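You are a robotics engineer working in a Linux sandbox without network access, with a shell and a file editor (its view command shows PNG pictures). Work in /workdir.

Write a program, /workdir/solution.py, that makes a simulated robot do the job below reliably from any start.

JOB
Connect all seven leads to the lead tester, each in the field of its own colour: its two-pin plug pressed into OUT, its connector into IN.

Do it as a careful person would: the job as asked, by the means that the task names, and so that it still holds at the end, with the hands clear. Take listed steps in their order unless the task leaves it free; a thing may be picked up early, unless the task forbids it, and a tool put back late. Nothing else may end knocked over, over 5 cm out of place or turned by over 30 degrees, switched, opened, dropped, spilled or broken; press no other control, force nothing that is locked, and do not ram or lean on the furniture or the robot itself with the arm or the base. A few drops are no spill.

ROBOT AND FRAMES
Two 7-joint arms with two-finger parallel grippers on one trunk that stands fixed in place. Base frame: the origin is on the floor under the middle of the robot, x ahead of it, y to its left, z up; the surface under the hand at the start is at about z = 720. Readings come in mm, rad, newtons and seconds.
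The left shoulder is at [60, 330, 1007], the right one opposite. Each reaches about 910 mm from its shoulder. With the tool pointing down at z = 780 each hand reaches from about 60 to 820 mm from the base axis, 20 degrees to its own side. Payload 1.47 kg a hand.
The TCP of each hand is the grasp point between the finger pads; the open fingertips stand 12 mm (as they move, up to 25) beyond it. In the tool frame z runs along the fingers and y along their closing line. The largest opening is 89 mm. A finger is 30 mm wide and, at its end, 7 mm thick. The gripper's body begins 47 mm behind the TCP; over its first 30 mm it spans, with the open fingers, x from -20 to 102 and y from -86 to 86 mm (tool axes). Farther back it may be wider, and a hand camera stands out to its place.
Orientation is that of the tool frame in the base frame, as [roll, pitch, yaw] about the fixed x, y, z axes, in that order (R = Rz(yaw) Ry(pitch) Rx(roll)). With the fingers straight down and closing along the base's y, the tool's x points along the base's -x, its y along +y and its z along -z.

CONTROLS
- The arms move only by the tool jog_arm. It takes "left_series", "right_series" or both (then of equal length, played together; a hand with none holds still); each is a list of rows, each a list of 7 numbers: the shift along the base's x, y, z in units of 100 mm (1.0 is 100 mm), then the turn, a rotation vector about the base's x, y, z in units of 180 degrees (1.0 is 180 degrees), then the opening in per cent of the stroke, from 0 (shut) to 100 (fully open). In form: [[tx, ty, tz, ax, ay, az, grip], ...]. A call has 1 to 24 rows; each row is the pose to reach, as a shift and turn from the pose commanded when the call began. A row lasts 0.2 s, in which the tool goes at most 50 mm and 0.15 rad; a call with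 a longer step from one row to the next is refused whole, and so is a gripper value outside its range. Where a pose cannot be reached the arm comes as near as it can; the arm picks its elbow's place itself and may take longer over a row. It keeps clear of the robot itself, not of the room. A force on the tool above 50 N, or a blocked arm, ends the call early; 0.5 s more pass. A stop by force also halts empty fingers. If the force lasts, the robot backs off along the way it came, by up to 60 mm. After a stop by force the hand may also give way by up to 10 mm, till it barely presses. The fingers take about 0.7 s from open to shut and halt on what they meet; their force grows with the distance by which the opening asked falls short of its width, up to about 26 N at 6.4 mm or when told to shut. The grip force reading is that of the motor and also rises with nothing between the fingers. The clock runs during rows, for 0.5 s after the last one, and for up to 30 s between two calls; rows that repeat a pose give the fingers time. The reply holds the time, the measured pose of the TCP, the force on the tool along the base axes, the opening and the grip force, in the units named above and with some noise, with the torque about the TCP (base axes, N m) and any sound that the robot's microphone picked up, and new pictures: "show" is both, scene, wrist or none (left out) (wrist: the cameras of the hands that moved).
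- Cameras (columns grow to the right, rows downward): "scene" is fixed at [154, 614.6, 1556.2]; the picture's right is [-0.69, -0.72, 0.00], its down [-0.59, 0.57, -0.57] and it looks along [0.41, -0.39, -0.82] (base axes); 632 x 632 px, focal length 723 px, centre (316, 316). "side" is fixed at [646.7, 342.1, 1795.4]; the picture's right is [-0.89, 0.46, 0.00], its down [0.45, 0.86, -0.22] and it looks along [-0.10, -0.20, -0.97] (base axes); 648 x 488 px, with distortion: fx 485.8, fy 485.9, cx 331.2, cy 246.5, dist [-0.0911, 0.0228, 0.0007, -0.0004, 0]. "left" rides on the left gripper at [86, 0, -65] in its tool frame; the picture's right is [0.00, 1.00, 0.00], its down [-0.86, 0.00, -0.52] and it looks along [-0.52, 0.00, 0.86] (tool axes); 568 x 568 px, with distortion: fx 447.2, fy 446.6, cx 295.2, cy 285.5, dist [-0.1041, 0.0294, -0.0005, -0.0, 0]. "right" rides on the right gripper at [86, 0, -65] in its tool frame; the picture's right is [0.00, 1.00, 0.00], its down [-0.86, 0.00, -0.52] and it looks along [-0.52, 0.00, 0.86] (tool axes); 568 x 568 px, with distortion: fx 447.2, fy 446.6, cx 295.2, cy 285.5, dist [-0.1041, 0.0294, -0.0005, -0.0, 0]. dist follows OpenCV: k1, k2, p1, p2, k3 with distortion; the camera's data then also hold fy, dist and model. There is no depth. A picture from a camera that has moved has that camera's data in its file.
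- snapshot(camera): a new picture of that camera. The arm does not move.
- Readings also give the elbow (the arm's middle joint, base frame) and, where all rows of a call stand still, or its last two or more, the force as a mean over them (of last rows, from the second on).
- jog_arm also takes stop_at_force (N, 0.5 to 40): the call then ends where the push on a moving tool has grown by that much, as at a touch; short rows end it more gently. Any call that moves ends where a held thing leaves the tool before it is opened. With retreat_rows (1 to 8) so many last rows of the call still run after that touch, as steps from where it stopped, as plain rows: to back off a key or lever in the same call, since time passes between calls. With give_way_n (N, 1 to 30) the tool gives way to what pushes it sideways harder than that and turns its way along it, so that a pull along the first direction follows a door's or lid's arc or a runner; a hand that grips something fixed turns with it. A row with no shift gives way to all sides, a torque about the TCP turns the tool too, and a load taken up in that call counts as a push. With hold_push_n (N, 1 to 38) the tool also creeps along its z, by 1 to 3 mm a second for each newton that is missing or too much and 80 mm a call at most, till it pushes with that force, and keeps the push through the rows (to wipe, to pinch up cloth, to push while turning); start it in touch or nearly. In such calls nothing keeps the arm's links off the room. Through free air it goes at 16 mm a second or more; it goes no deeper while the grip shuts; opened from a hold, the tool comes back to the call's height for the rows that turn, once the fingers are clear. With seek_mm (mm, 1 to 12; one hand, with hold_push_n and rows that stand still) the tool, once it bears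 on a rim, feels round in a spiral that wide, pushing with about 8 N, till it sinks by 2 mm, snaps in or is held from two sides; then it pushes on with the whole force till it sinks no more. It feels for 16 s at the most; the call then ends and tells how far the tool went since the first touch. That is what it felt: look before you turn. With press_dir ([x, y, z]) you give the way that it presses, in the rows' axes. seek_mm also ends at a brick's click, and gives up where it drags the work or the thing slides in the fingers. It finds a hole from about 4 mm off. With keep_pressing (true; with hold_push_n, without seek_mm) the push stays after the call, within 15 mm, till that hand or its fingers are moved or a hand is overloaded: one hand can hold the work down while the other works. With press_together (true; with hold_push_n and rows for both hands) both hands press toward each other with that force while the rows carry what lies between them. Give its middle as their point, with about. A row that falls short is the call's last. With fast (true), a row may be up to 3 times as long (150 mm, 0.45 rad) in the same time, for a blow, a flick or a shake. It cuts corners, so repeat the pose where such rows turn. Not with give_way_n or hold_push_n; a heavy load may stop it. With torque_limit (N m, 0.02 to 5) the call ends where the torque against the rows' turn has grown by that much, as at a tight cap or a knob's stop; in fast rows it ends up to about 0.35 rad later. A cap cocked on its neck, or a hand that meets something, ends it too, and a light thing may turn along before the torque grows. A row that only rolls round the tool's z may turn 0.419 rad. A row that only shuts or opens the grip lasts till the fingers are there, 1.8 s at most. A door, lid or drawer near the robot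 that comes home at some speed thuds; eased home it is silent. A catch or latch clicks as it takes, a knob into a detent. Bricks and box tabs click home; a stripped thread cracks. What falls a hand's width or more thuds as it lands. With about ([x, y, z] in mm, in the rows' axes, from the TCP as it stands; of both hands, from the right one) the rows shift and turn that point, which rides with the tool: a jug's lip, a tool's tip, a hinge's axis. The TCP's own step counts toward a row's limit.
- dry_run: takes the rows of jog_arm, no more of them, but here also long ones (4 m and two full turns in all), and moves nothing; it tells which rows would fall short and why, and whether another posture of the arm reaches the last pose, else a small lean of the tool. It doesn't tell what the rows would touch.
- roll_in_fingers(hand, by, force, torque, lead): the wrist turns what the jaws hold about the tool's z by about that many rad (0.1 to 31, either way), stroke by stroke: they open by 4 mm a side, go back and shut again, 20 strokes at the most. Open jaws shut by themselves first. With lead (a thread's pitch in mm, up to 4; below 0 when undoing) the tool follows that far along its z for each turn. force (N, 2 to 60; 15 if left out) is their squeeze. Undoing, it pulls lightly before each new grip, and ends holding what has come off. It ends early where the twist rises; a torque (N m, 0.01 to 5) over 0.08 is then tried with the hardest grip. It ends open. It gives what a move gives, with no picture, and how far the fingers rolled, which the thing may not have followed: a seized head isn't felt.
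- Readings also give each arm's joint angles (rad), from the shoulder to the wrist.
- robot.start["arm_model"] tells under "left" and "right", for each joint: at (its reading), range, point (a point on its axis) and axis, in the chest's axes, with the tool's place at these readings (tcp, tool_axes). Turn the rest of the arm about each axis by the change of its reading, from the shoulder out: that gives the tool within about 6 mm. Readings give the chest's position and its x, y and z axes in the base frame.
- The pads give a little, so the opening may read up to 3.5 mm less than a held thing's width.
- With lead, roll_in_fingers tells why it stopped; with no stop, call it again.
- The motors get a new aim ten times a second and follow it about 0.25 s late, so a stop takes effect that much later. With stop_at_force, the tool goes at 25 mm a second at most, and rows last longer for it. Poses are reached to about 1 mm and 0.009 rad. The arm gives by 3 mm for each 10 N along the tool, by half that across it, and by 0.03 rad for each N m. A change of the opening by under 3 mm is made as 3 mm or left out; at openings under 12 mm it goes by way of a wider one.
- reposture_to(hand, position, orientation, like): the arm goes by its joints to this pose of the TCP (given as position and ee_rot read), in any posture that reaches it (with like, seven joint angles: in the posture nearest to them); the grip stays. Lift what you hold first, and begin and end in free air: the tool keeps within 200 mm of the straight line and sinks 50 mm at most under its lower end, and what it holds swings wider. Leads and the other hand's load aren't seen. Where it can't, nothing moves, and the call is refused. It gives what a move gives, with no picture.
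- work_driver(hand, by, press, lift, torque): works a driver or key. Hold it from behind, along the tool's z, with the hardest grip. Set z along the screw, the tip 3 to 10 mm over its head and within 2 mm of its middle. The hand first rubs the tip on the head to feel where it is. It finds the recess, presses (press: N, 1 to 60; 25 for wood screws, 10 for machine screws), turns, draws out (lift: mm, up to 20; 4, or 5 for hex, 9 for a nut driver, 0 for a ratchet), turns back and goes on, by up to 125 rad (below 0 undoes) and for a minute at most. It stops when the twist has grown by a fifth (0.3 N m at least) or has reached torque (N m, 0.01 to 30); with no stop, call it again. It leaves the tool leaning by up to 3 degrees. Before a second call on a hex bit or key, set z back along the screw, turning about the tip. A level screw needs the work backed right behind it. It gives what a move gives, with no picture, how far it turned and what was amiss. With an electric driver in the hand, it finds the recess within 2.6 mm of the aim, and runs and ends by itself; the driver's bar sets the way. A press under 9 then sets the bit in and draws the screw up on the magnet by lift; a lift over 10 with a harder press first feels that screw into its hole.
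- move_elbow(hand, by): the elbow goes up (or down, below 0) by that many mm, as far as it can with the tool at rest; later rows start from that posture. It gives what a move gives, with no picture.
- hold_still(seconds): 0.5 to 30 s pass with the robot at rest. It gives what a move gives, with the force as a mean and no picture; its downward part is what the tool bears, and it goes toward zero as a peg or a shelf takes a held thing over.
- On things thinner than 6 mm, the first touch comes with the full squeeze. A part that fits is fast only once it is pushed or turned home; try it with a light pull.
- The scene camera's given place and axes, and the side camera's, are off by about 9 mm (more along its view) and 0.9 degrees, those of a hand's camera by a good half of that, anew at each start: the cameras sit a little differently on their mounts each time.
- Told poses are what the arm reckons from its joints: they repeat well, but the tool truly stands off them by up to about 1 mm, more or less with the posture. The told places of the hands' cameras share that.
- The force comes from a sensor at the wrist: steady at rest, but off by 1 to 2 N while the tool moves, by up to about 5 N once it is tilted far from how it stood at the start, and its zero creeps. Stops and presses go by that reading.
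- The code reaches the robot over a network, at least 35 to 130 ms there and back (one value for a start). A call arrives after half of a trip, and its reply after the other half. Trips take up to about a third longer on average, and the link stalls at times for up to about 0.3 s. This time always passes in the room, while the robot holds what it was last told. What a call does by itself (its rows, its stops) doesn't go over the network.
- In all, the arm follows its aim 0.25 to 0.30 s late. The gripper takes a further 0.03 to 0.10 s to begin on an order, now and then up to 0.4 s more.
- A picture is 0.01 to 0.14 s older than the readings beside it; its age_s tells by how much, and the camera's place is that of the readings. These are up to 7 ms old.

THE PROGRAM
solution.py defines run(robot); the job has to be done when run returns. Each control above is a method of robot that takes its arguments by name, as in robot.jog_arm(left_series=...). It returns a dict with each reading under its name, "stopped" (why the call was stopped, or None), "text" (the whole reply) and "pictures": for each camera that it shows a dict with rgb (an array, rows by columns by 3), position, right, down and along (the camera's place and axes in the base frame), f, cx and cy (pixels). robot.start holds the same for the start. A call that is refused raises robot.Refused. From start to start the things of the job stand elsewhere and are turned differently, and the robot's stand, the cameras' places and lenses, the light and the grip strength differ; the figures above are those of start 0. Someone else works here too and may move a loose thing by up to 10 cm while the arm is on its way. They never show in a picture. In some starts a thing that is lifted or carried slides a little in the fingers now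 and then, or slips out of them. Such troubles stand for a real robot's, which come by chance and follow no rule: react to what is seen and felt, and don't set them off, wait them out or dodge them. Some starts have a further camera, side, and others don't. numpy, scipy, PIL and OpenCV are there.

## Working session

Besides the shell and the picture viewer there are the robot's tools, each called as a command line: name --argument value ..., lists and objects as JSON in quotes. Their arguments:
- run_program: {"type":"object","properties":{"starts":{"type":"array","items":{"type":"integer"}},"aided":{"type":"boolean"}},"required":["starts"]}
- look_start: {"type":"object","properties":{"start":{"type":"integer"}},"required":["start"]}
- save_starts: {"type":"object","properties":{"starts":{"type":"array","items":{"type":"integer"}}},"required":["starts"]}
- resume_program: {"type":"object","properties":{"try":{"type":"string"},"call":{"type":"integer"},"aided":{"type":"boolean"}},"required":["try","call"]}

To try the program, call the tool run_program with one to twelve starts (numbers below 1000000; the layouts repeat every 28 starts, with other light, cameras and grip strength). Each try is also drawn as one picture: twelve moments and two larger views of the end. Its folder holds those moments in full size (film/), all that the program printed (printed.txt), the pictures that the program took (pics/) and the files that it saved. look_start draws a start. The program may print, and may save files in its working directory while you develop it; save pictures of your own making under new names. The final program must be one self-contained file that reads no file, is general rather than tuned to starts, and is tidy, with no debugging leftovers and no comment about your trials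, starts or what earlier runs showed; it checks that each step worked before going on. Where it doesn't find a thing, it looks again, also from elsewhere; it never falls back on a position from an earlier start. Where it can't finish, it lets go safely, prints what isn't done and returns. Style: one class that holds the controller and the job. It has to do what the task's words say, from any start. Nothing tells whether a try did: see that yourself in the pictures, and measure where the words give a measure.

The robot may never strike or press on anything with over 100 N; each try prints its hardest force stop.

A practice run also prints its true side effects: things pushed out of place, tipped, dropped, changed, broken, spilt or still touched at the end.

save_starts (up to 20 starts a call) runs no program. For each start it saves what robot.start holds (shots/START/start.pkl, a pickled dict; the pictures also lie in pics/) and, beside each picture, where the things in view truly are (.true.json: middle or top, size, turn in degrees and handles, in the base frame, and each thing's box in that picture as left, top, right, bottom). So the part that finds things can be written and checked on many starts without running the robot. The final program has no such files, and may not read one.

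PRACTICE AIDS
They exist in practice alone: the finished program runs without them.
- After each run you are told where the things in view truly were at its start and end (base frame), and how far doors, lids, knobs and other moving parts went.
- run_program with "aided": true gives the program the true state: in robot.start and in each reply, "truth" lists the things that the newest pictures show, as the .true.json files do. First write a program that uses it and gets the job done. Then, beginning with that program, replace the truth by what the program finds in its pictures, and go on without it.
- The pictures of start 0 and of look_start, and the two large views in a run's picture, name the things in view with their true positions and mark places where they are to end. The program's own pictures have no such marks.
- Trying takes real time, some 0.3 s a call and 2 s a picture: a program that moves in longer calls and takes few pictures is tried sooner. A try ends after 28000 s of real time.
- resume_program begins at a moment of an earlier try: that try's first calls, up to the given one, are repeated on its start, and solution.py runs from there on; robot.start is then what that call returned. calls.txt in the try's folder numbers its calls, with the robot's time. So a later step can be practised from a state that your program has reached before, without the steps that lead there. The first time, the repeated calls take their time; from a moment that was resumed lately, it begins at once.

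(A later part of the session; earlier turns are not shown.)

```bash
cd /workdir; ls; wc -l src/*.py; cat dev/mk.sh; cat dev/full.py
```

```text
dev
pics
runs
shots
solution.py
src
src_onehand
src_v024
start0
view
  145 src/a_geom.py
   68 src/a_hand.py
  159 src/b_tester.py
  156 src/c_arm.py
   54 src/d_parts.py
  227 src/e_see.py
   53 src/f_room.py
   77 src/g_grips.py
  732 src/h_job.py
 1671 total
cat src/[a-m]*.py dev/xdev.py $1 > solution.py
_con=LeadJob.connect
def connect(s,colour):
    todo=s.free_ends(colour); _con(s,colour)
    if todo: scene(s)
LeadJob.connect=connect
def run(robot):
    j=LeadJob(Spy(robot))
    try:
        for c in FIELDS: j.connect(c)
        j.attempt(j.inspect)
        for h in HANDS: j.attempt(j.park,h)
    except Exception: log(traceback.format_exc())
    keep(j); log('END',j.undone())
```

```bash
cd /workdir; cat src/h_job.py
```

```text
# ---------------------------------------------------------------- the job
# One hand lifts a lead by an end and the other takes the end that hangs down. The plug goes in, then the connector.
# The fields are done from right to left, and each cord's slack is left on the side that is done.

class Setback(Exception):
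    """A step didn't work."""


class LeadJob:
    def __init__(self, robot):
        self.robot, self.now = robot, robot.start
        self.chains = {hand: arm_chain(robot.start, hand) for hand in HANDS}
        self.openings = {hand: OPEN for hand in HANDS}
        self.mounts = {hand: np.eye(4) for hand in HANDS}
        self.whites = {}
        self.tester, self.tester_known = None, False
        self.room = walls(560)
        self.loose = {}
        self.guesses = {}
        self.recent = {}
        self.held = {}
        self.failed_picks = []
        self.seated = set()

    # ------------------------------------------------------------ controls

    def tool(self, hand):
        return pose(self.now[hand + '_position'], Rotation.from_euler('xyz', self.now[hand + '_ee_rot']).as_matrix())

    def joints(self, hand):
        return np.array(self.now[hand + '_joint angles'])

    def gap(self, hand):
        return self.now[hand + '_finger_gap']

    def drive(self, hands, stages, step=45.0, swing=0.14, rest=0, **options):
        """Takes tools along straight lines through stages of targets; returns why they were stopped, or None."""
        path = joint_steps([self.tool(hand) for hand in hands], stages, step, swing)
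        path += path[-1:] * rest
        for first in range(0, len(path), 22):
            series = {}
            for hand, goals in zip(hands, zip(*path[first:first + 22])):
                start = self.tool(hand)
                series[hand + '_series'] = np.array([[*(goal - start)[:3, 3] / 100, *turn_vector(goal @ inverse(start)) / np.pi,
                                                      100 * self.openings[hand] / OPEN] for goal in goals]).tolist()
            self.now = self.robot.jog_arm(**series, **options)
            if self.now['stopped']:
                return self.now['stopped']
        return None

    def move(self, hand, *targets, opening=None, **options):
        if opening is not None:
            self.openings[hand] = opening
        return self.drive([hand], [[target] for target in targets or [self.tool(hand)]], **options)

    def go(self, hand, *targets, **options):
        stopped = self.move(hand, *targets, **options)
        if stopped:
            raise Setback(stopped)

    def reposture(self, hand, goal, joints):
        try:
            self.now = self.robot.reposture_to(hand=hand, position=goal[:3, 3].tolist(), like=joints.tolist(),
                                               orientation=Rotation.from_matrix(goal[:3, :3]).as_euler('xyz').tolist())
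        except self.robot.Refused:
            return False
        return not self.now['stopped']

    def picture(self, hand):
        return self.robot.snapshot(camera=hand)['pictures'][hand]

    def look(self, hand):
        view = make_view(self.picture(hand), hand, self.tool(hand), self.gap(hand), self.mounts[hand])
        return classify(view, self.tester, self.whites[hand]) if self.whites else view

    # ------------------------------------------------------------ getting about

    def parked(self, hand):
        return arm_at(self.chains[hand], PARKED)[0]

    def solids(self, hand, without=None):
        """Blocks round all that this hand may not touch."""
        blocks = list(self.room)
        if hand:
            mate = other(hand)
            blocks += arm_blocks(self.chains[mate], *((self.joints(mate), 28) if mate in self.held else (PARKED, OPEN)))
        if self.tester is not None:
            blocks.append(block(self.tester, TESTER_NEAR - 3, TESTER_FAR + 3, -TESTER_END - 3, TESTER_END + 3, -TESTER_HEIGHT, 0))
        blocks += [part_block(end[1], part) for end, part in self.loose.items() if end != without]
        return blocks + [part_block(end[1], upright(self.tester, *end, SEATED[end[1]])) for end in self.seated if end != without]

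    def cords(self):
        """Blocks round the room that cords may take up."""
        blocks = [block(np.eye(4), 180, 1500, -1500, 1500, 0, TABLE + 70)]
        for colour in {colour for colour, _ in self.seated}:
            blocks.append(block(self.tester @ pose(socket_place(colour, 'plug')), -110, 70, -90, 70, 0, 150))
        for hand in self.held:
            blocks.append(block(self.tool(hand), -80, -10, -60, 60, 0, 350))
        return blocks

    def ways(self, hand, goal, legs):
        """Ways of the empty hand to a pose from which the legs can be run.

        Each is (targets, posture): the posture, if any, is taken by the joints at the second target."""
        chain, gap, solids = self.chains[hand], self.openings[hand], self.solids(hand)
        near, wide = packed(solids), packed(solids + self.cords())
        up, over = raised(chain, self.tool(hand), gap), raised(chain, goal, gap)
        for way in ([([goal], gap, wide)], [([up], gap, near), ([over], gap, wide), ([goal], gap, near)]):
            joints = rehearse(chain, self.joints(hand), way)
            if joints is not None and abs(joints[2]) < 0.7 and rehearse(chain, joints, legs) is not None:
                yield [targets[0] for targets, _, _ in way], None
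        for swivel in SWIVELS:
            posture = posture_near(chain, swivel, over)
            if posture is not None and rehearse(chain, posture, [([over, goal], gap, near)] + legs) is not None:
                yield [up, over, goal], posture

    def visit(self, hand, goal, legs=()):
        """Brings the empty hand to a pose from which the legs can be run; False where there is no way."""
        for targets, posture in self.ways(hand, goal, list(legs)):
            self.park(other(hand))
            if posture is not None:
                self.rise(hand)
                if not self.reposture(hand, targets[1], posture):
                    self.park(hand)
                    if not self.reposture(hand, targets[1], posture):
                        continue
            self.go(hand, *(targets if posture is None else [goal]))
            return True
        return False

    def run_any(self, hand, routes, step=45.0, swing=0.14, **options):
        """Runs the first of some routes that the arm can follow without touching anything; False if there is none."""
        solids = packed(self.solids(hand))
        for route in routes:
            legs = [(steps(self.tool(hand), route, step, swing), self.gap(hand), solids)]
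            if rehearse(self.chains[hand], self.joints(hand), legs) is not None:
                self.go(hand, *route, step=step, swing=swing, **options)
                return True
        return False

    def run_together(self, stages, unplayed=0):
        """Moves both hands through stages, each a target for each hand, if the arms can; the last ones are only rehearsed."""
        stages = [[stage[hand] for hand in HANDS] for stage in stages]
        if not rehearse_together([self.chains[hand] for hand in HANDS], [self.joints(hand) for hand in HANDS], (28, 28),
                                 stages, self.solids(None)):
            return False
        stopped = self.drive(HANDS, stages[:len(stages) - unplayed], *GENTLE, stop_at_force=12)
        if stopped:
            raise Setback(stopped)
        return True

    def rise(self, hand):
        up = raised(self.chains[hand], self.tool(hand), self.openings[hand])
        if distance(up, self.tool(hand))[0] > 8:
            self.go(hand, up)

    def straighten(self, hand):
        """Raises the elbow over the line from the shoulder to the wrist; the tool keeps its pose."""
        if abs(self.joints(hand)[2]) > 0.35:
            self.now = self.robot.move_elbow(hand=hand, by=300)

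    def is_out(self, hand):
        return distance(self.parked(hand), self.tool(hand))[0] > 15

    def park(self, hand):
        if self.is_out(hand) and hand not in self.held:
            self.rise(hand)
            if not self.reposture(hand, self.parked(hand), PARKED):
                self.go(hand, self.parked(hand))

    def handy(self, place):
        """The hand to look at a place with: the one that is out already, if it is not too far."""
        return min(HANDS, key=lambda hand: np.linalg.norm(place - self.chains[hand]['points'][0]) - 150 * self.is_out(hand))

    def view_of(self, hand, place, direction, reach):
        """A view of a place along a direction, or None where the hand can't take one."""
        heading = yaw_of(self.tool(hand))
        for change in np.radians((0, 35, -35, 70, -70, 110, -110, 180)):
            goal = looking_at(place, unit(np.array(direction, float)), reach, heading + change)
            if any(posture is None for _, posture in itertools.islice(self.ways(hand, goal, []), 1)):
                self.visit(hand, goal)
                return self.look(hand)
        goal = looking_at(place, unit(np.array(direction, float)), reach, np.pi + SIDE[hand] * 0.7)
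        return self.look(hand) if self.visit(hand, goal) else None

    # ------------------------------------------------------------ taking stock

    def survey(self):
        views = []
        for hand in HANDS:
            for x, y, lean in ((380, 300, 0), (520, 290, -0.17), (520, 60, -0.17), (370, 60, 0)):
                place = (x, SIDE[hand] * y + (40 if y < 100 else 0), 1060)
                if self.visit(hand, pose(place, facing(np.pi + SIDE[hand] * 0.44, lean))):
                    views.append(self.look(hand))
        return views

    def take_stock(self):
        views = self.survey()
        self.tester, match = find_tester(views)
        if match < 0.3:
            raise Setback('the tester is not in sight')
        close = []
        for hand in HANDS[::-1]:
            place = apply(self.tester, (-28, SIDE[hand] * 70, 0))
            for heading, lean, reach in ((10, 0, 260), (10, -35, 200), (60, 25, 200), (100, 50, 190)):
                axes = facing(np.pi + SIDE[hand] * np.radians(heading), np.radians(lean))
                if self.visit(hand, pose(place - axes @ (CAMERA + reach * np.array([-0.34, 0, 0.94])), axes)):
                    close.append(self.look(hand))
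        for reach in (14.0, 5.0):
            tracks = [(view, track_tester(view, self.tester, reach)) for view in views + close]
            self.tester, self.mounts = calibrate([(view, *track[1:]) for view, track in tracks if track], self.tester)
            for view in views + close:
                mounted(view, self.mounts[view['hand']])
        self.whites = {hand: np.median([white for view in views + close if view['hand'] == hand
                                        for white in panel_white(view, self.tester)], axis=0) for hand in HANDS}
        views = [classify(view, self.tester, self.whites[view['hand']]) for view in views]
        for colour in FIELDS:
            self.find_lead(views, colour)
        _, left, things = map_table(views, self.tester, self.loose.values())
        self.room = walls(left) + things
        self.tester_known = True

    def find_lead(self, views, colour):
        """Notes where the ends of a lead lie flat on the table."""
        plane = grid(240, 980, -520, 680, 4).reshape(-1, 3) + Z * (TABLE + 8)
        known = []
        for end in self.free_ends(colour):
            sights = [sight(view, colour, known) for view in views]
            fits = [fit_part(sights, end[1], place, 'lying') for place in lumps(sights, plane, 4)]
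            best = max(fits, key=lambda fit: fit['likeness'], default=None)
            self.loose.pop(end, None)
            if best and best['likeness'] > 0.3:
                self.loose[end], self.guesses[colour] = best['pose'], best['pose'][:3, 3]
                known.append((end[1], best['pose']))

    # ------------------------------------------------------------ finding a lead

    def free_ends(self, colour):
        return [(colour, kind) for kind in PIECES if (colour, kind) not in self.seated]

    def known_ends(self, colour):
        """The kinds and poses of a lead's ends that are seated or held."""
        return ([(kind, upright(self.tester, colour, kind, SEATED[kind])) for kind in PIECES if (colour, kind) in self.seated]
                + [(hold['end'][1], self.tool(hand) @ inverse(hold['grip'])) for hand, hold in self.held.items()])

    def look_closely(self, colour, place):
        """Looks from two sides for a lead's ends at a place, and notes those that are there."""
        hand = self.handy(place)
        views = [self.view_of(hand, place, self.tester[:3, :3] @ (0.25, side * 0.45, -1), 280)
                 for side in (SIDE[hand], -SIDE[hand])]
        views, known = [view for view in views if view], self.known_ends(colour)
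        for end in self.free_ends(colour):
            for fit in best_fits(views, end, box_points(90, 90, -40, 40, 4) + place, 3, known)[:1]:
                if fit['likeness'] > 0.35:
                    self.loose[end], self.recent[end] = fit['pose'], views
                    known.append((end[1], fit['pose']))

    def locate(self, colour):
        """Looks for a lead's free ends: where it was last, then all over the table."""
        guess, axes = self.guesses.get(colour, apply(self.tester, -180 * X)), self.tester[:3, :3]
        hand, ends = self.handy(guess), self.free_ends(colour)
        for everywhere in (False, True):
            if everywhere:
                views, room = self.survey(), box_points(370, 600, 8, 120, 7) + (610, 80, TABLE)
            else:
                views = [self.view_of(hand, guess + axes @ (0, side * 70, 0), axes @ (0.2, -side * 0.1, -1), 400)
                         for side in (-SIDE[hand], SIDE[hand])]
                room = box_points(260, 320, 8, 90, 6) + np.append(guess[:2], TABLE)
            views = [view for view in views if view]
            for end in ends:
                for fit in best_fits(views, end, room, 4, self.known_ends(colour))[:2]:
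                    if end not in self.loose:
                        self.look_closely(colour, fit['pose'][:3, 3])
            if any(end in self.loose for end in ends):
                return

    # ------------------------------------------------------------ planning how to take an end up

    def can_seat(self, hand, end, grip):
        return stretch(self.chains[hand], upright(self.tester, *end, SEATED[end[1]]) @ grip) < 638

    def air_holds(self, hand, end):
        """The holds from which a hand can seat an end that it takes where that stands or hangs; the best first."""
        kind = end[1]
        grips = [slanted_grip(np.radians(slant), FINGER_FRONT[kind], -LYING[kind] - 6, WIDTH[kind]) for slant in AIR_SLANTS[kind]]
        return [{'hand': hand, 'end': end, 'grip': grip, 'width': WIDTH[kind], 'seating': self.can_seat(hand, end, grip)}
                for grip in [grip for grip in grips if self.can_seat(hand, end, grip)] or grips]
< truncated lines 290-453 >
...ating']:
            self.set_down(hand)

    def pull_out(self, end):
        """Takes a seated end out again, to start its lead afresh."""
        for hand in sorted(HANDS, key=lambda hand: self.role_cost(hand, end)):
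            hold = self.air_holds(hand, end)[0]
            home, solids = upright(self.tester, *end, SEATED[end[1]]) @ hold['grip'], packed(self.room)
            for route in self.offering_routes(hand, home):
                if self.visit(hand, home @ pose(-110 * Z), [([home] + route, hold['width'] + 14, solids)]):
                    self.loose.pop(mate_of(end), None)
                    self.go(hand, home @ pose(-70 * Z), opening=hold['width'] + 12, step=15)
                    self.go(hand, home, stop_at_force=12)
                    self.grip(hold)
                    self.seated.discard(end)
                    self.go(hand, route[0], step=5)
                    return self.go(hand, *route[1:], step=30)
        raise Setback('the hands cannot get at it')

    def withdraw(self, hand):
        """Opens the fingers a little, draws them off what they held, and lifts the hand clear."""
        self.held.pop(hand, None)
        self.move(hand, opening=min(self.gap(hand) + 9, OPEN))
        self.move(hand, self.tool(hand) @ pose(-55 * Z), step=20)
        tool = self.tool(hand)
        aside = (-40, SIDE[hand] * 70 * (other(hand) in self.held), max(TABLE + 260 - tool[2, 3], 0))
        self.run_any(hand, [[pose(tool[:3, 3] + aside, facing(heading))] for heading in (yaw_of(tool), INWARD[hand])])
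        self.move(hand, opening=OPEN)

    def set_down(self, hand):
        """Lowers a held end till it touches, lets go of it and looks how it lies."""
        self.move(hand, shifted(self.tool(hand), -30 * Z), step=10, stop_at_force=3)
        colour = self.held[hand]['end'][0]
        self.guesses[colour] = (self.tool(hand) @ inverse(self.held[hand]['grip']))[:3, 3]
        self.withdraw(hand)
        if not self.held:
            self.look_closely(colour, self.guesses[colour])

    def put_down(self, hand):
        """Lays a held end on the table in front of the tester."""
        if len(self.held) == 2:
            self.come_abreast()
        self.park(other(hand))
        self.run_any(hand, self.laying_routes(self.held[hand], self.tool(hand)), step=30, stop_at_force=15)
        self.set_down(hand)

    # ------------------------------------------------------------ taking an end that hangs

    def wait_till_still(self, hand):
        """Waits until nothing swings in the picture of a hand's camera."""
        for _ in range(12):
            pictures = [self.picture(hand)['rgb']]
            for seconds in (0.5, 0.7):
                self.now = self.robot.hold_still(seconds=seconds)
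                pictures.append(self.picture(hand)['rgb'])
                if differ(pictures[0], pictures[-1]):
                    break
            else:
                return
            self.now = self.robot.hold_still(seconds=6)

    def see_hanging(self, hand, end):
        """The pose of the end that hangs from the other hand."""
        holder, place = other(hand), self.hanging_place(other(hand))
        for shift in (0 * X, (-30, -SIDE[holder] * 50, -10), (0, SIDE[holder] * 100, 0)):
            self.run_any(holder, [[shifted(self.tool(holder), shift)]] if any(shift) else [], step=12)
            if any(self.visit(hand, looking_at(place, unit(np.array([slope, 0, -1])), reach, np.pi + SIDE[hand] * 0.4))
                   for slope, reach in ((0.9, 300), (1.2, 320), (1.7, 320), (2.4, 300))):
                self.wait_till_still(holder)
                views, room = [self.look(holder), self.look(hand)], box_points(110, 130, -70, 90, 5) + place
                for fit in best_fits(views, end, room, 2, self.known_ends(end[0]), 'hanging')[:1]:
                    if fit['likeness'] > 0.3:
                        return fit['pose']
        raise Setback('its hanging end is not in sight')

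    def present(self, holder, part):
        """Moves the holding hand so that the hanging end comes to its place and a broad face of it toward the robot."""
        way, routes = self.hanging_place(holder) - part[:3, 3], []
        for face in sorted((part[:3, 2], -part[:3, 2]), key=lambda face: face[0] + 4 * max(face[2] - 0.15, 0)):
            change = (SIDE[holder] * 0.2 - np.arctan2(-face[1], -face[0]) + np.pi) % (2 * np.pi) - np.pi
            routes += [orbit(self.tool(holder), part[:3, 3], angle, way)
                       for angle in (change, change - np.sign(change) * 2 * np.pi) if abs(angle) < 4]
        if not self.run_any(holder, routes, step=12, swing=0.1):
            self.park(other(holder))
            self.run_any(holder, routes, step=12, swing=0.1)

    def catch(self, hand):
        """Takes the end that hangs from the other hand."""
        holder = other(hand)
        end = mate_of(self.held[holder]['end'])
        if self.tool(holder)[2, 3] < HANGING - 120:
            self.park(hand)
            if not self.run_any(holder, self.offering_routes(holder, self.tool(holder)), step=30):
                raise Setback('the hand cannot lift it')
        self.straighten(holder)
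        for _ in range(3):
            part = self.see_hanging(hand, end)
            wide, near = (packed(self.solids(hand) + [block(pose(apply(part, -45 * X)), -x, x, -y, y, 0, 260)])
                          for x, y in ((30, 50), (5, 5)))
            for skew, hold, face in itertools.product((0, 12, -12), self.air_holds(hand, end), (0, 180)):
                pick = rolled(part, face + skew) @ hold['grip']
                way = [pick @ pose(-back * Z) for back in (130, 60, 0)]
                legs = [(way[:1], OPEN, wide), (way[1:], hold['width'] + 30, near),
                        ([self.beside(hand, 130)], hold['width'], packed(self.solids(hand)))]
                if -0.22 < SIDE[holder] * np.arctan2(pick[1, 2], pick[0, 2]) < 0.5 and rehearse(self.chains[hand], self.joints(hand), legs) is not None:
                    self.go(hand, *way[:2], opening=hold['width'] + 30)
                    self.go(hand, pick, step=20)
                    return self.grip(hold)
            self.present(holder, part)
        raise Setback('its hanging end cannot be got at')

    # ------------------------------------------------------------ seating the ends

    def holder(self, kind):
        return next(hand for hand, hold in self.held.items() if hold['end'][1] == kind)

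    def over_socket(self, hand, x, y, z):
        """The tool pose that holds an end upright, its tip at a place (tester's axes) from its socket."""
        hold = self.held[hand]
        return shifted(upright(self.tester, *hold['end'], TIP[hold['end'][1]]) @ hold['grip'], self.tester[:3, :3] @ (x, y, z))

    def come_abreast(self):
        """Brings both hands side by side in front of the tester, their cameras toward the robot.

        The upper hand turns first, while the cord hangs straight and cannot wind round its fingers."""
        lower, upper = sorted(HANDS, key=lambda hand: self.tool(hand)[2, 3])
        top, bottom = self.tool(upper), self.tool(lower)
        for lift, x, y in ((0, 45, 35), (50, 45, 35), (0, 80, 50), (50, 80, 50)):
            above = shifted(top, np.append((bottom - top)[:2, 3] + (x, SIDE[upper] * y), lift - x / 3))
            turning = orbit(above, above[:3, 3], INWARD[upper] - unwound(upper, yaw_of(top)), -15 * Z)
            stages = [{lower: shifted(bottom, lift * Z), upper: tool} for tool in [above] + turning]
            stages.append({lower: self.beside(lower, 130), upper: self.beside(upper, 330)})
            if self.run_together(stages * bool((top - bottom)[2, 3] > 200) + [{hand: self.beside(hand, 210) for hand in HANDS}]):
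                return
        raise Setback('the hands are in each other\'s way')

    def gather(self):
        """Brings the plug before its field, and the connector to where it waits."""
        hand, waiting = self.holder('plug'), self.holder('connector')
        end = self.held[hand]['end']
        self.come_abreast()
        for one in HANDS:
            self.straighten(one)
        for (x, y), (change, lean), z in itertools.product(WAITING_PLACES[end[0] != FIELDS[0]:], ((0, 0), (0.6, 0), (0, -0.35)), (70, 25)):
            wait = pose(apply(self.tester, socket_place(*end) + (x, SIDE[waiting] * y, 160)),
                        facing(INWARD[waiting] + SIDE[waiting] * change, lean))
            way = [self.over_socket(hand, *place) for place in ((-80, 0, z), (-80, 0, 7), (0, 0, 7), (0, 0, -15))]
            if self.run_together([{hand: plug, waiting: wait} for plug in way], unplayed=3):
                self.check_tester(hand)
                return self.go(hand, *way[1:3], step=GENTLE[0])
        raise Setback('the hands cannot bring it to its field')

    def check_tester(self, hand):
        view = self.look(hand)
        if not len(see_openings(view, self.tester, 4)[0]) and not panel_shows(view, self.tester):
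            self.tester_known = False
            raise Setback('the tester is not where it was')

    def sweep(self, hand):
        """Pushes any cord off the socket with the tip of the held end, just over the panel."""
        start, stop = (-28, 42) if self.held[hand]['end'][1] == 'plug' else (-20, 22)
        self.go(hand, self.over_socket(hand, start, 0, 20), self.over_socket(hand, start, 0, 9), step=15)
        self.move(hand, self.over_socket(hand, start, 0, -8), step=2, stop_at_force=2)
        height = min((self.tool(hand) - self.over_socket(hand, 0, 0, 0))[2, 3] + 2.5, 10)
        self.go(hand, self.over_socket(hand, start, 0, height))
        self.move(hand, self.over_socket(hand, stop, 0, height), stop_at_force=5)

    def press_in(self, hand):
        """Feels for the socket, presses the held end home and lets go of it."""
        self.look(hand)
        for attempt, reach in enumerate((4, 5, 11)):
            if attempt == 1:
                self.sweep(hand)
            self.go(hand, self.over_socket(hand, 0, 0, reach + 1), step=20)
            self.move(hand, rest=1, hold_push_n=28, press_dir=[0, 0, -1], seek_mm=reach)
            if 'heard: snap' not in self.now['text'] and (self.tool(hand) - self.over_socket(hand, 0, 0, 0))[2, 3] < -8:
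                self.move(hand, rest=1, hold_push_n=38, press_dir=[0, 0, -1], seek_mm=1)
            if 'heard: snap' in self.now['text']:
                self.seated.add(self.held[hand]['end'])
                return self.withdraw(hand)
            self.go(hand, shifted(self.tool(hand), 22 * Z), step=8)
        self.go(hand, self.over_socket(hand, -40, 0, 70))
        self.held[hand]['seating'] = False

    def seat_plug(self):
        hand = self.holder('plug')
        self.gather()
        self.press_in(hand)
        self.park(hand)

    def seat_connector(self):
        hand = self.holder('connector')
        side = 50 * np.clip(apply(inverse(self.over_socket(hand, 0, 0, 0)), self.tool(hand)[:3, 3])[1] / 50, -1, 1)
        ways = [((-20, side, 65), (-30, 0, 7), (0, 0, 7)), ((0, side / 2, 65), (0, 0, 7)), ((0, 0, 65), (0, 0, 7))]
        if self.run_any(hand, [[self.over_socket(hand, *place) for place in way] for way in ways], *GENTLE):
            self.press_in(hand)
        else:
            self.held[hand]['seating'] = False

    # ------------------------------------------------------------ the whole job

    def advance(self, colour):
        """Does the next step for a lead."""
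        ends = self.free_ends(colour)
        unfit = [hand for hand, hold in self.held.items() if not hold['seating']]
        if not self.held:
            plan = self.plan(colour)
            if not (plan and plan['seating']) and not all(end in self.loose for end in ends):
                self.locate(colour)
                plan = self.plan(colour)
            if plan:
                self.take(plan)
            elif len(ends) == 1:
                self.pull_out(mate_of(ends[0]))
            else:
                raise Setback('the hands cannot get at it' if any(end in self.loose for end in ends) else 'it is not in sight')
        elif len(ends) == 1:
            self.put_down(*unfit) if unfit else self.seat_connector()
        elif len(self.held) == 1:
            self.put_down(*unfit) if unfit else self.catch(other(*self.held))
        else:
            unfit = [hand for hand in unfit if self.air_holds(hand, self.held[hand]['end'])[0]['seating']]
            self.put_down(unfit[0]) if unfit else self.seat_plug()

    def recover(self):
        """After a setback: draws the empty hands back; what is still held is put down, unless the other end slipped."""
        slipped = [hand for hand, hold in self.held.items() if self.gap(hand) < hold['width'] - 5]
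        for hand in slipped:
            self.guesses[self.held.pop(hand)['end'][0]] = self.tool(hand)[:3, 3]
        for hand in HANDS:
            if hand not in self.held and self.openings[hand] < OPEN:
                self.withdraw(hand)
        for hand in [] if slipped else list(self.held):
            if not self.attempt(self.put_down, hand) and hand in self.held:
                self.set_down(hand)

    def attempt(self, step, *arguments):
        """Runs a step; False, with the reason printed, where it meets a setback."""
        try:
            step(*arguments)
        except (Setback, self.robot.Refused) as setback:
            print(*arguments, 'setback:', setback)
            return False
        return True

    def connect(self, colour):
        setbacks = 0
        for _ in range(30):
            if not self.free_ends(colour) or setbacks == 4:
                break
            if not (self.attempt(self.advance, colour) if self.tester_known else self.attempt(self.take_stock)):
                setbacks += 1
                any(self.attempt(self.recover) for _ in range(3))
        if self.held:
            self.attempt(self.recover)

    def inspect(self):
        """Looks over the tester; ends whose socket shows empty no longer count as seated."""
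        for hand in HANDS:
            for x in (0.35, 0.0):
                view = self.view_of(hand, apply(self.tester, (-28, SIDE[hand] * 70, 0)), self.tester[:3, :3] @ (x, 0, -1), 340)
                for index in see_openings(view, self.tester, 2.5)[0] if view else ():
                    self.seated.discard((FIELDS[index // 3], 'connector' if index % 3 == 2 else 'plug'))

    def undone(self):
        return [end for colour in FIELDS for end in self.free_ends(colour)]

    def run(self):
        for _ in range(3):
            for colour in FIELDS:
                self.connect(colour)
            if self.tester_known and self.attempt(self.inspect) and not self.undone():
                break
        for hand in HANDS:
            self.attempt(self.park, hand)
        print('Not done: ' + ', '.join(map(' '.join, self.undone())) if self.undone() else 'All seven leads are connected.')


def run(robot):
    LeadJob(robot).run()
```

```bash
cd /workdir; sed -n 288,456p src/h_job.py
```

```text
        return [{'hand': hand, 'end': end, 'grip': grip, 'width': WIDTH[kind], 'seating': self.can_seat(hand, end, grip)}
                for grip in [grip for grip in grips if self.can_seat(hand, end, grip)] or grips]

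    def role_cost(self, hand, end):
        """How ill it suits that this hand has this end, and the other hand the other end."""
        plug_hand = hand if end[1] == 'plug' else other(hand)
        return (40 * (not self.air_holds(plug_hand, (end[0], 'plug'))[0]['seating'])
                + 20 * (not self.air_holds(other(plug_hand), (end[0], 'connector'))[0]['seating'])
                + 14 * (plug_hand == 'right' and end[0] != FIELDS[-1]))

    def best_hand(self, end):
        return min(HANDS, key=lambda hand: self.role_cost(hand, end))

    def picks(self, end, seating):
        """Ways to take a loose end: so that it can be seated, or just so that it can be lifted."""
        kind, part, solids, found = end[1], self.loose[end], packed(self.solids(None, end)), []
        grips, rolls, skews, bite = ((SEATING_GRIPS[kind], (0,), (0,), 12) if seating else
                                     (LIFTING_GRIPS, (0, 8, -8, 15, -15), (0, 15, -15), 4))
        for (rank, (slant, round_part, spin)), roll, skew, face in itertools.product(enumerate(grips), rolls, skews, (0, 180)):
            width, half = (2 * LYING[kind], WIDTH[kind] / 2) if round_part else (WIDTH[kind], LYING[kind])
            askew = rolled(spun(rolled(part, face + round_part), skew), roll)
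            for depth in np.arange(-half - 3, half - bite - width / 2 * np.sin(np.radians(abs(roll))), 1.0):
                grip = spun(slanted_grip(np.radians(slant), FINGER_FRONT[kind] + max(20 - abs(slant), 0) / 4, depth, width), spin)
                pick, grip = askew @ grip, rolled(np.eye(4), round_part) @ grip
                hands = [hand for hand in HANDS if stretch(self.chains[hand], pick) < 642
                         and (not seating or self.can_seat(hand, end, grip))]
                if pick[2, 2] > -0.45 or not hands:
                    break
                if room_for_fingers(pick, width, solids) > 0.9:
                    cost = 0.4 * rank + abs(roll) / 6 + abs(skew) / 6 + (depth + half) / 3 + 6 * (not seating)
                    cost += 8 * sum(is_near(pick, failed, 15, 0.5) for failed in self.failed_picks)
                    found += [{'hand': hand, 'end': end, 'pick': pick, 'width': width, 'grip': grip, 'seating': seating,
                               'cost': cost + stretch(self.chains[hand], pick) / 300} for hand in hands]
                    break
        return sorted(found, key=lambda plan: plan['cost'])

    def in_front(self, y, height):
        """The place at some y and height in the free strip between the robot and the tester."""
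        along = apply(inverse(self.tester), (450, y, 0))[1]
        return np.array([np.clip(apply(self.tester, (-185, along, 0))[0], 340, 430), y, TABLE + height])

    def hanging_place(self, holder):
        return self.in_front(SIDE[holder] * 60, 85)

    def beside(self, hand, height):
        return pose(self.in_front(SIDE[hand] * 110, height), facing(INWARD[hand]))

    def hanging_routes(self, hand, start, last):
        """Routes that lift a lead by one end till it hangs free, and bring it round the seated leads to a last pose."""
        x, y, _ = apply(inverse(self.tester), start[:3, 3])
        places, taken = [start[:3, 3]], [socket_place(*end)[1] for end in self.seated]
        if taken and x > -150:
            beside = min(min(y, min(taken) - 150), max(y, max(taken) + 110), key=lambda beside: abs(beside - y))
            places = apply(self.tester, [(x, beside, 0), (-170, beside, 0)])
        places = [in_reach(self.chains[hand], pose(np.append(place[:2], HANGING), DOWN))[:3, 3] for place in [*places, last[:3, 3]]]
        return [[shifted(start, 50 * Z)] + turning_route(places, yaw_of(start), yaw_of(last), long_way) + [last]
                for long_way in (False, True)]

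    def offering_routes(self, hand, start):
        """Routes after which the other end of the lead in this hand hangs at the hanging place."""
        return self.hanging_routes(hand, start, pose(self.hanging_place(hand) + (55, 0, 310), facing(0)))

    def laying_routes(self, hold, start):
        """Routes that bring a held end just over the table in front of the tester, turned so that it is easily taken again."""
        hand, end, grip = hold['hand'], hold['end'], hold['grip']
        side, hangs = SIDE[self.best_hand(end)], mate_of(end) not in self.seated and other(hand) not in self.held
        if mate_of(end) in self.seated:
            side = SIDE[min(HANDS, key=lambda hand: (not self.air_holds(hand, end)[0]['seating'], hand == 'left'))]
            rows = apply(self.tester, socket_place(*end) - 130 * X)[1] + np.array([0, -50, 50])
        elif hangs:
            others = [apply(part, -back * X) for part in self.loose.values() for back in (0, 60, 120, 170)] + [1000 * X]
            rows = sorted((20, 80, -40, 140), key=lambda y: -min(90, *(
                np.linalg.norm(others - self.in_front(y + side * back, 0), axis=1).min() for back in (-30, 60, 170))))
        else:
            rows = [SIDE[hand] * 110]
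        for y, upright_share, away in itertools.product(rows[:3], (0, 1), (1.57, 2.2, 3.0)):
            tip, backward = yaw_of(self.tester) - side * away, grip[0, 0] < 0
            axes = facing(tip + np.pi * backward, (1 - upright_share) * np.arcsin(grip[0, 2]) * (1 - 2 * backward))
            down = pose(self.in_front(y, 25 - lowest(hand_at(pose(axes=axes), hold['width']))), axes)
            if hangs:
                last = in_reach(self.chains[hand], pose(self.in_front(y + side * 170, 420), facing(yaw_of(down))))
                yield from (route + [down] for route in self.hanging_routes(hand, start, last))
            else:
                yield [shifted(start, Z * max(TABLE + 170 - start[2, 3], 0)), shifted(down, 130 * Z), down]

    def completed(self, plan, routes):
        """The plan with one of the routes to follow the pick, if the arm can run it."""
        hand, width, over = plan['hand'], plan['width'], way_in(plan['pick'], 70)
        solids = packed(self.solids(hand, plan['end']))
        approach = ([plan['pick']], width + 14, solids)
        for route in routes if any(self.ways(hand, over, [approach])) else ():
            legs = [approach, (route, width, solids)]
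            if any(self.ways(hand, over, legs)):
                return dict(plan, route=route, legs=legs)
        return None

    def plan_lifting(self, colour):
        """A plan that offers a lead to the other hand, or else lays it out where that can be done; or None."""
        ends = [end for end in self.free_ends(colour) if end in self.loose]
        plans = [(plan['cost'] + self.role_cost(plan['hand'], end), plan) for end in ends for plan in self.picks(end, True)]
        plans += [(plan['cost'] + self.role_cost(self.best_hand(end), end), plan)
                  for end in ends for plan in self.picks(end, False)[:40]]
        for cost, plan in sorted(plans, key=lambda pair: pair[0]):
            if not plan['seating']:
                plan = self.completed(plan, itertools.islice(self.laying_routes(plan, plan['pick']), 12))
            else:
                plan = cost < 40 and self.completed(plan, self.offering_routes(plan['hand'], plan['pick']))
            if plan:
                return plan
        return None

    def plan_seating(self, end):
        """A plan that takes a loose connector straight to its socket, or None."""
        for plan in self.picks(end, True) if end in self.loose and end[1] == 'connector' else ():
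            pick, over = plan['pick'], upright(self.tester, *end, TIP[end[1]] + 55) @ plan['grip']
            whole = plan['cost'] < 12 and self.completed(plan, [[shifted(pick, Z * max(TABLE + 150 - pick[2, 3], 40)), over]])
            if whole:
                return whole
        return None

    def plan(self, colour):
        ends = self.free_ends(colour)
        return self.plan_lifting(colour) if len(ends) == 2 else self.plan_seating(ends[0])

    # ------------------------------------------------------------ taking up and putting down

    def aim(self, plan):
        """Looks at an end once more from over it; returns the pose for gripping it."""
        hand, end = plan['hand'], plan['end']
        self.visit(hand, way_in(plan['pick'], 70), plan['legs'])
        before = self.loose.pop(end)
        self.guesses[end[0]] = before[:3, 3]
        earlier, view = self.recent.pop(end, []), self.look(hand)
        sights = [sight(one, end[0], self.known_ends(end[0])) for one in [view] + earlier]
        fit = fit_anyhow(sights, end[1], before[:3, 3]) if earlier else fit_part(sights, end[1], before[:3, 3], 'lying')
        part = min(fit['pose'], rolled(fit['pose'], 180), key=lambda part: distance(part, before)[1])
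        least = 0.1 if is_near(part, before, 4, 0.12) else 0.35
        if min(fit['likeness'], likeness(sights_of(sights[:1], part[:3, 3]), end[1], part) + 0.15) < least:
            self.loose.pop(mate_of(end), None)
            raise Setback('it is not where it was')
        pick = part @ inverse(before) @ plan['pick']
        pick = shifted(pick, Z * max(TABLE + 1 - lowest(hand_at(pick, plan['width'])), 0))
        if not is_near(part, before, 8, 0.35) or room_for_fingers(pick, plan['width'], packed(self.solids(None))) < -0.5:
            self.loose.pop(mate_of(end), None)
            self.look_closely(end[0], part[:3, 3])
            raise Setback('it does not lie as it seemed to')
        return pick

    def grip(self, hold):
        """Shuts the fingers round an end."""
        self.go(hold['hand'], opening=0)
        error = self.gap(hold['hand']) - hold['width']
        if not -2 < error < 8:
            raise Setback('the fingers have not got it')
        self.held[hold['hand']] = dict(hold, seating=hold['seating'] and error < 1.5)

    def take(self, plan):
        """Takes a loose end and carries it along the plan's route."""
        hand, pick = plan['hand'], self.aim(plan)
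        self.loose.pop(mate_of(plan['end']), None)
        self.failed_picks.append(pick)
        self.go(hand, way_in(pick, 25), opening=plan['width'] + 14, step=15)
        self.go(hand, pick, stop_at_force=8)
        self.grip(plan)
        self.go(hand, *plan['route'], step=30)
        if not plan['seating']:
            self.set_down(hand)

    def pull_out(self, end):
```

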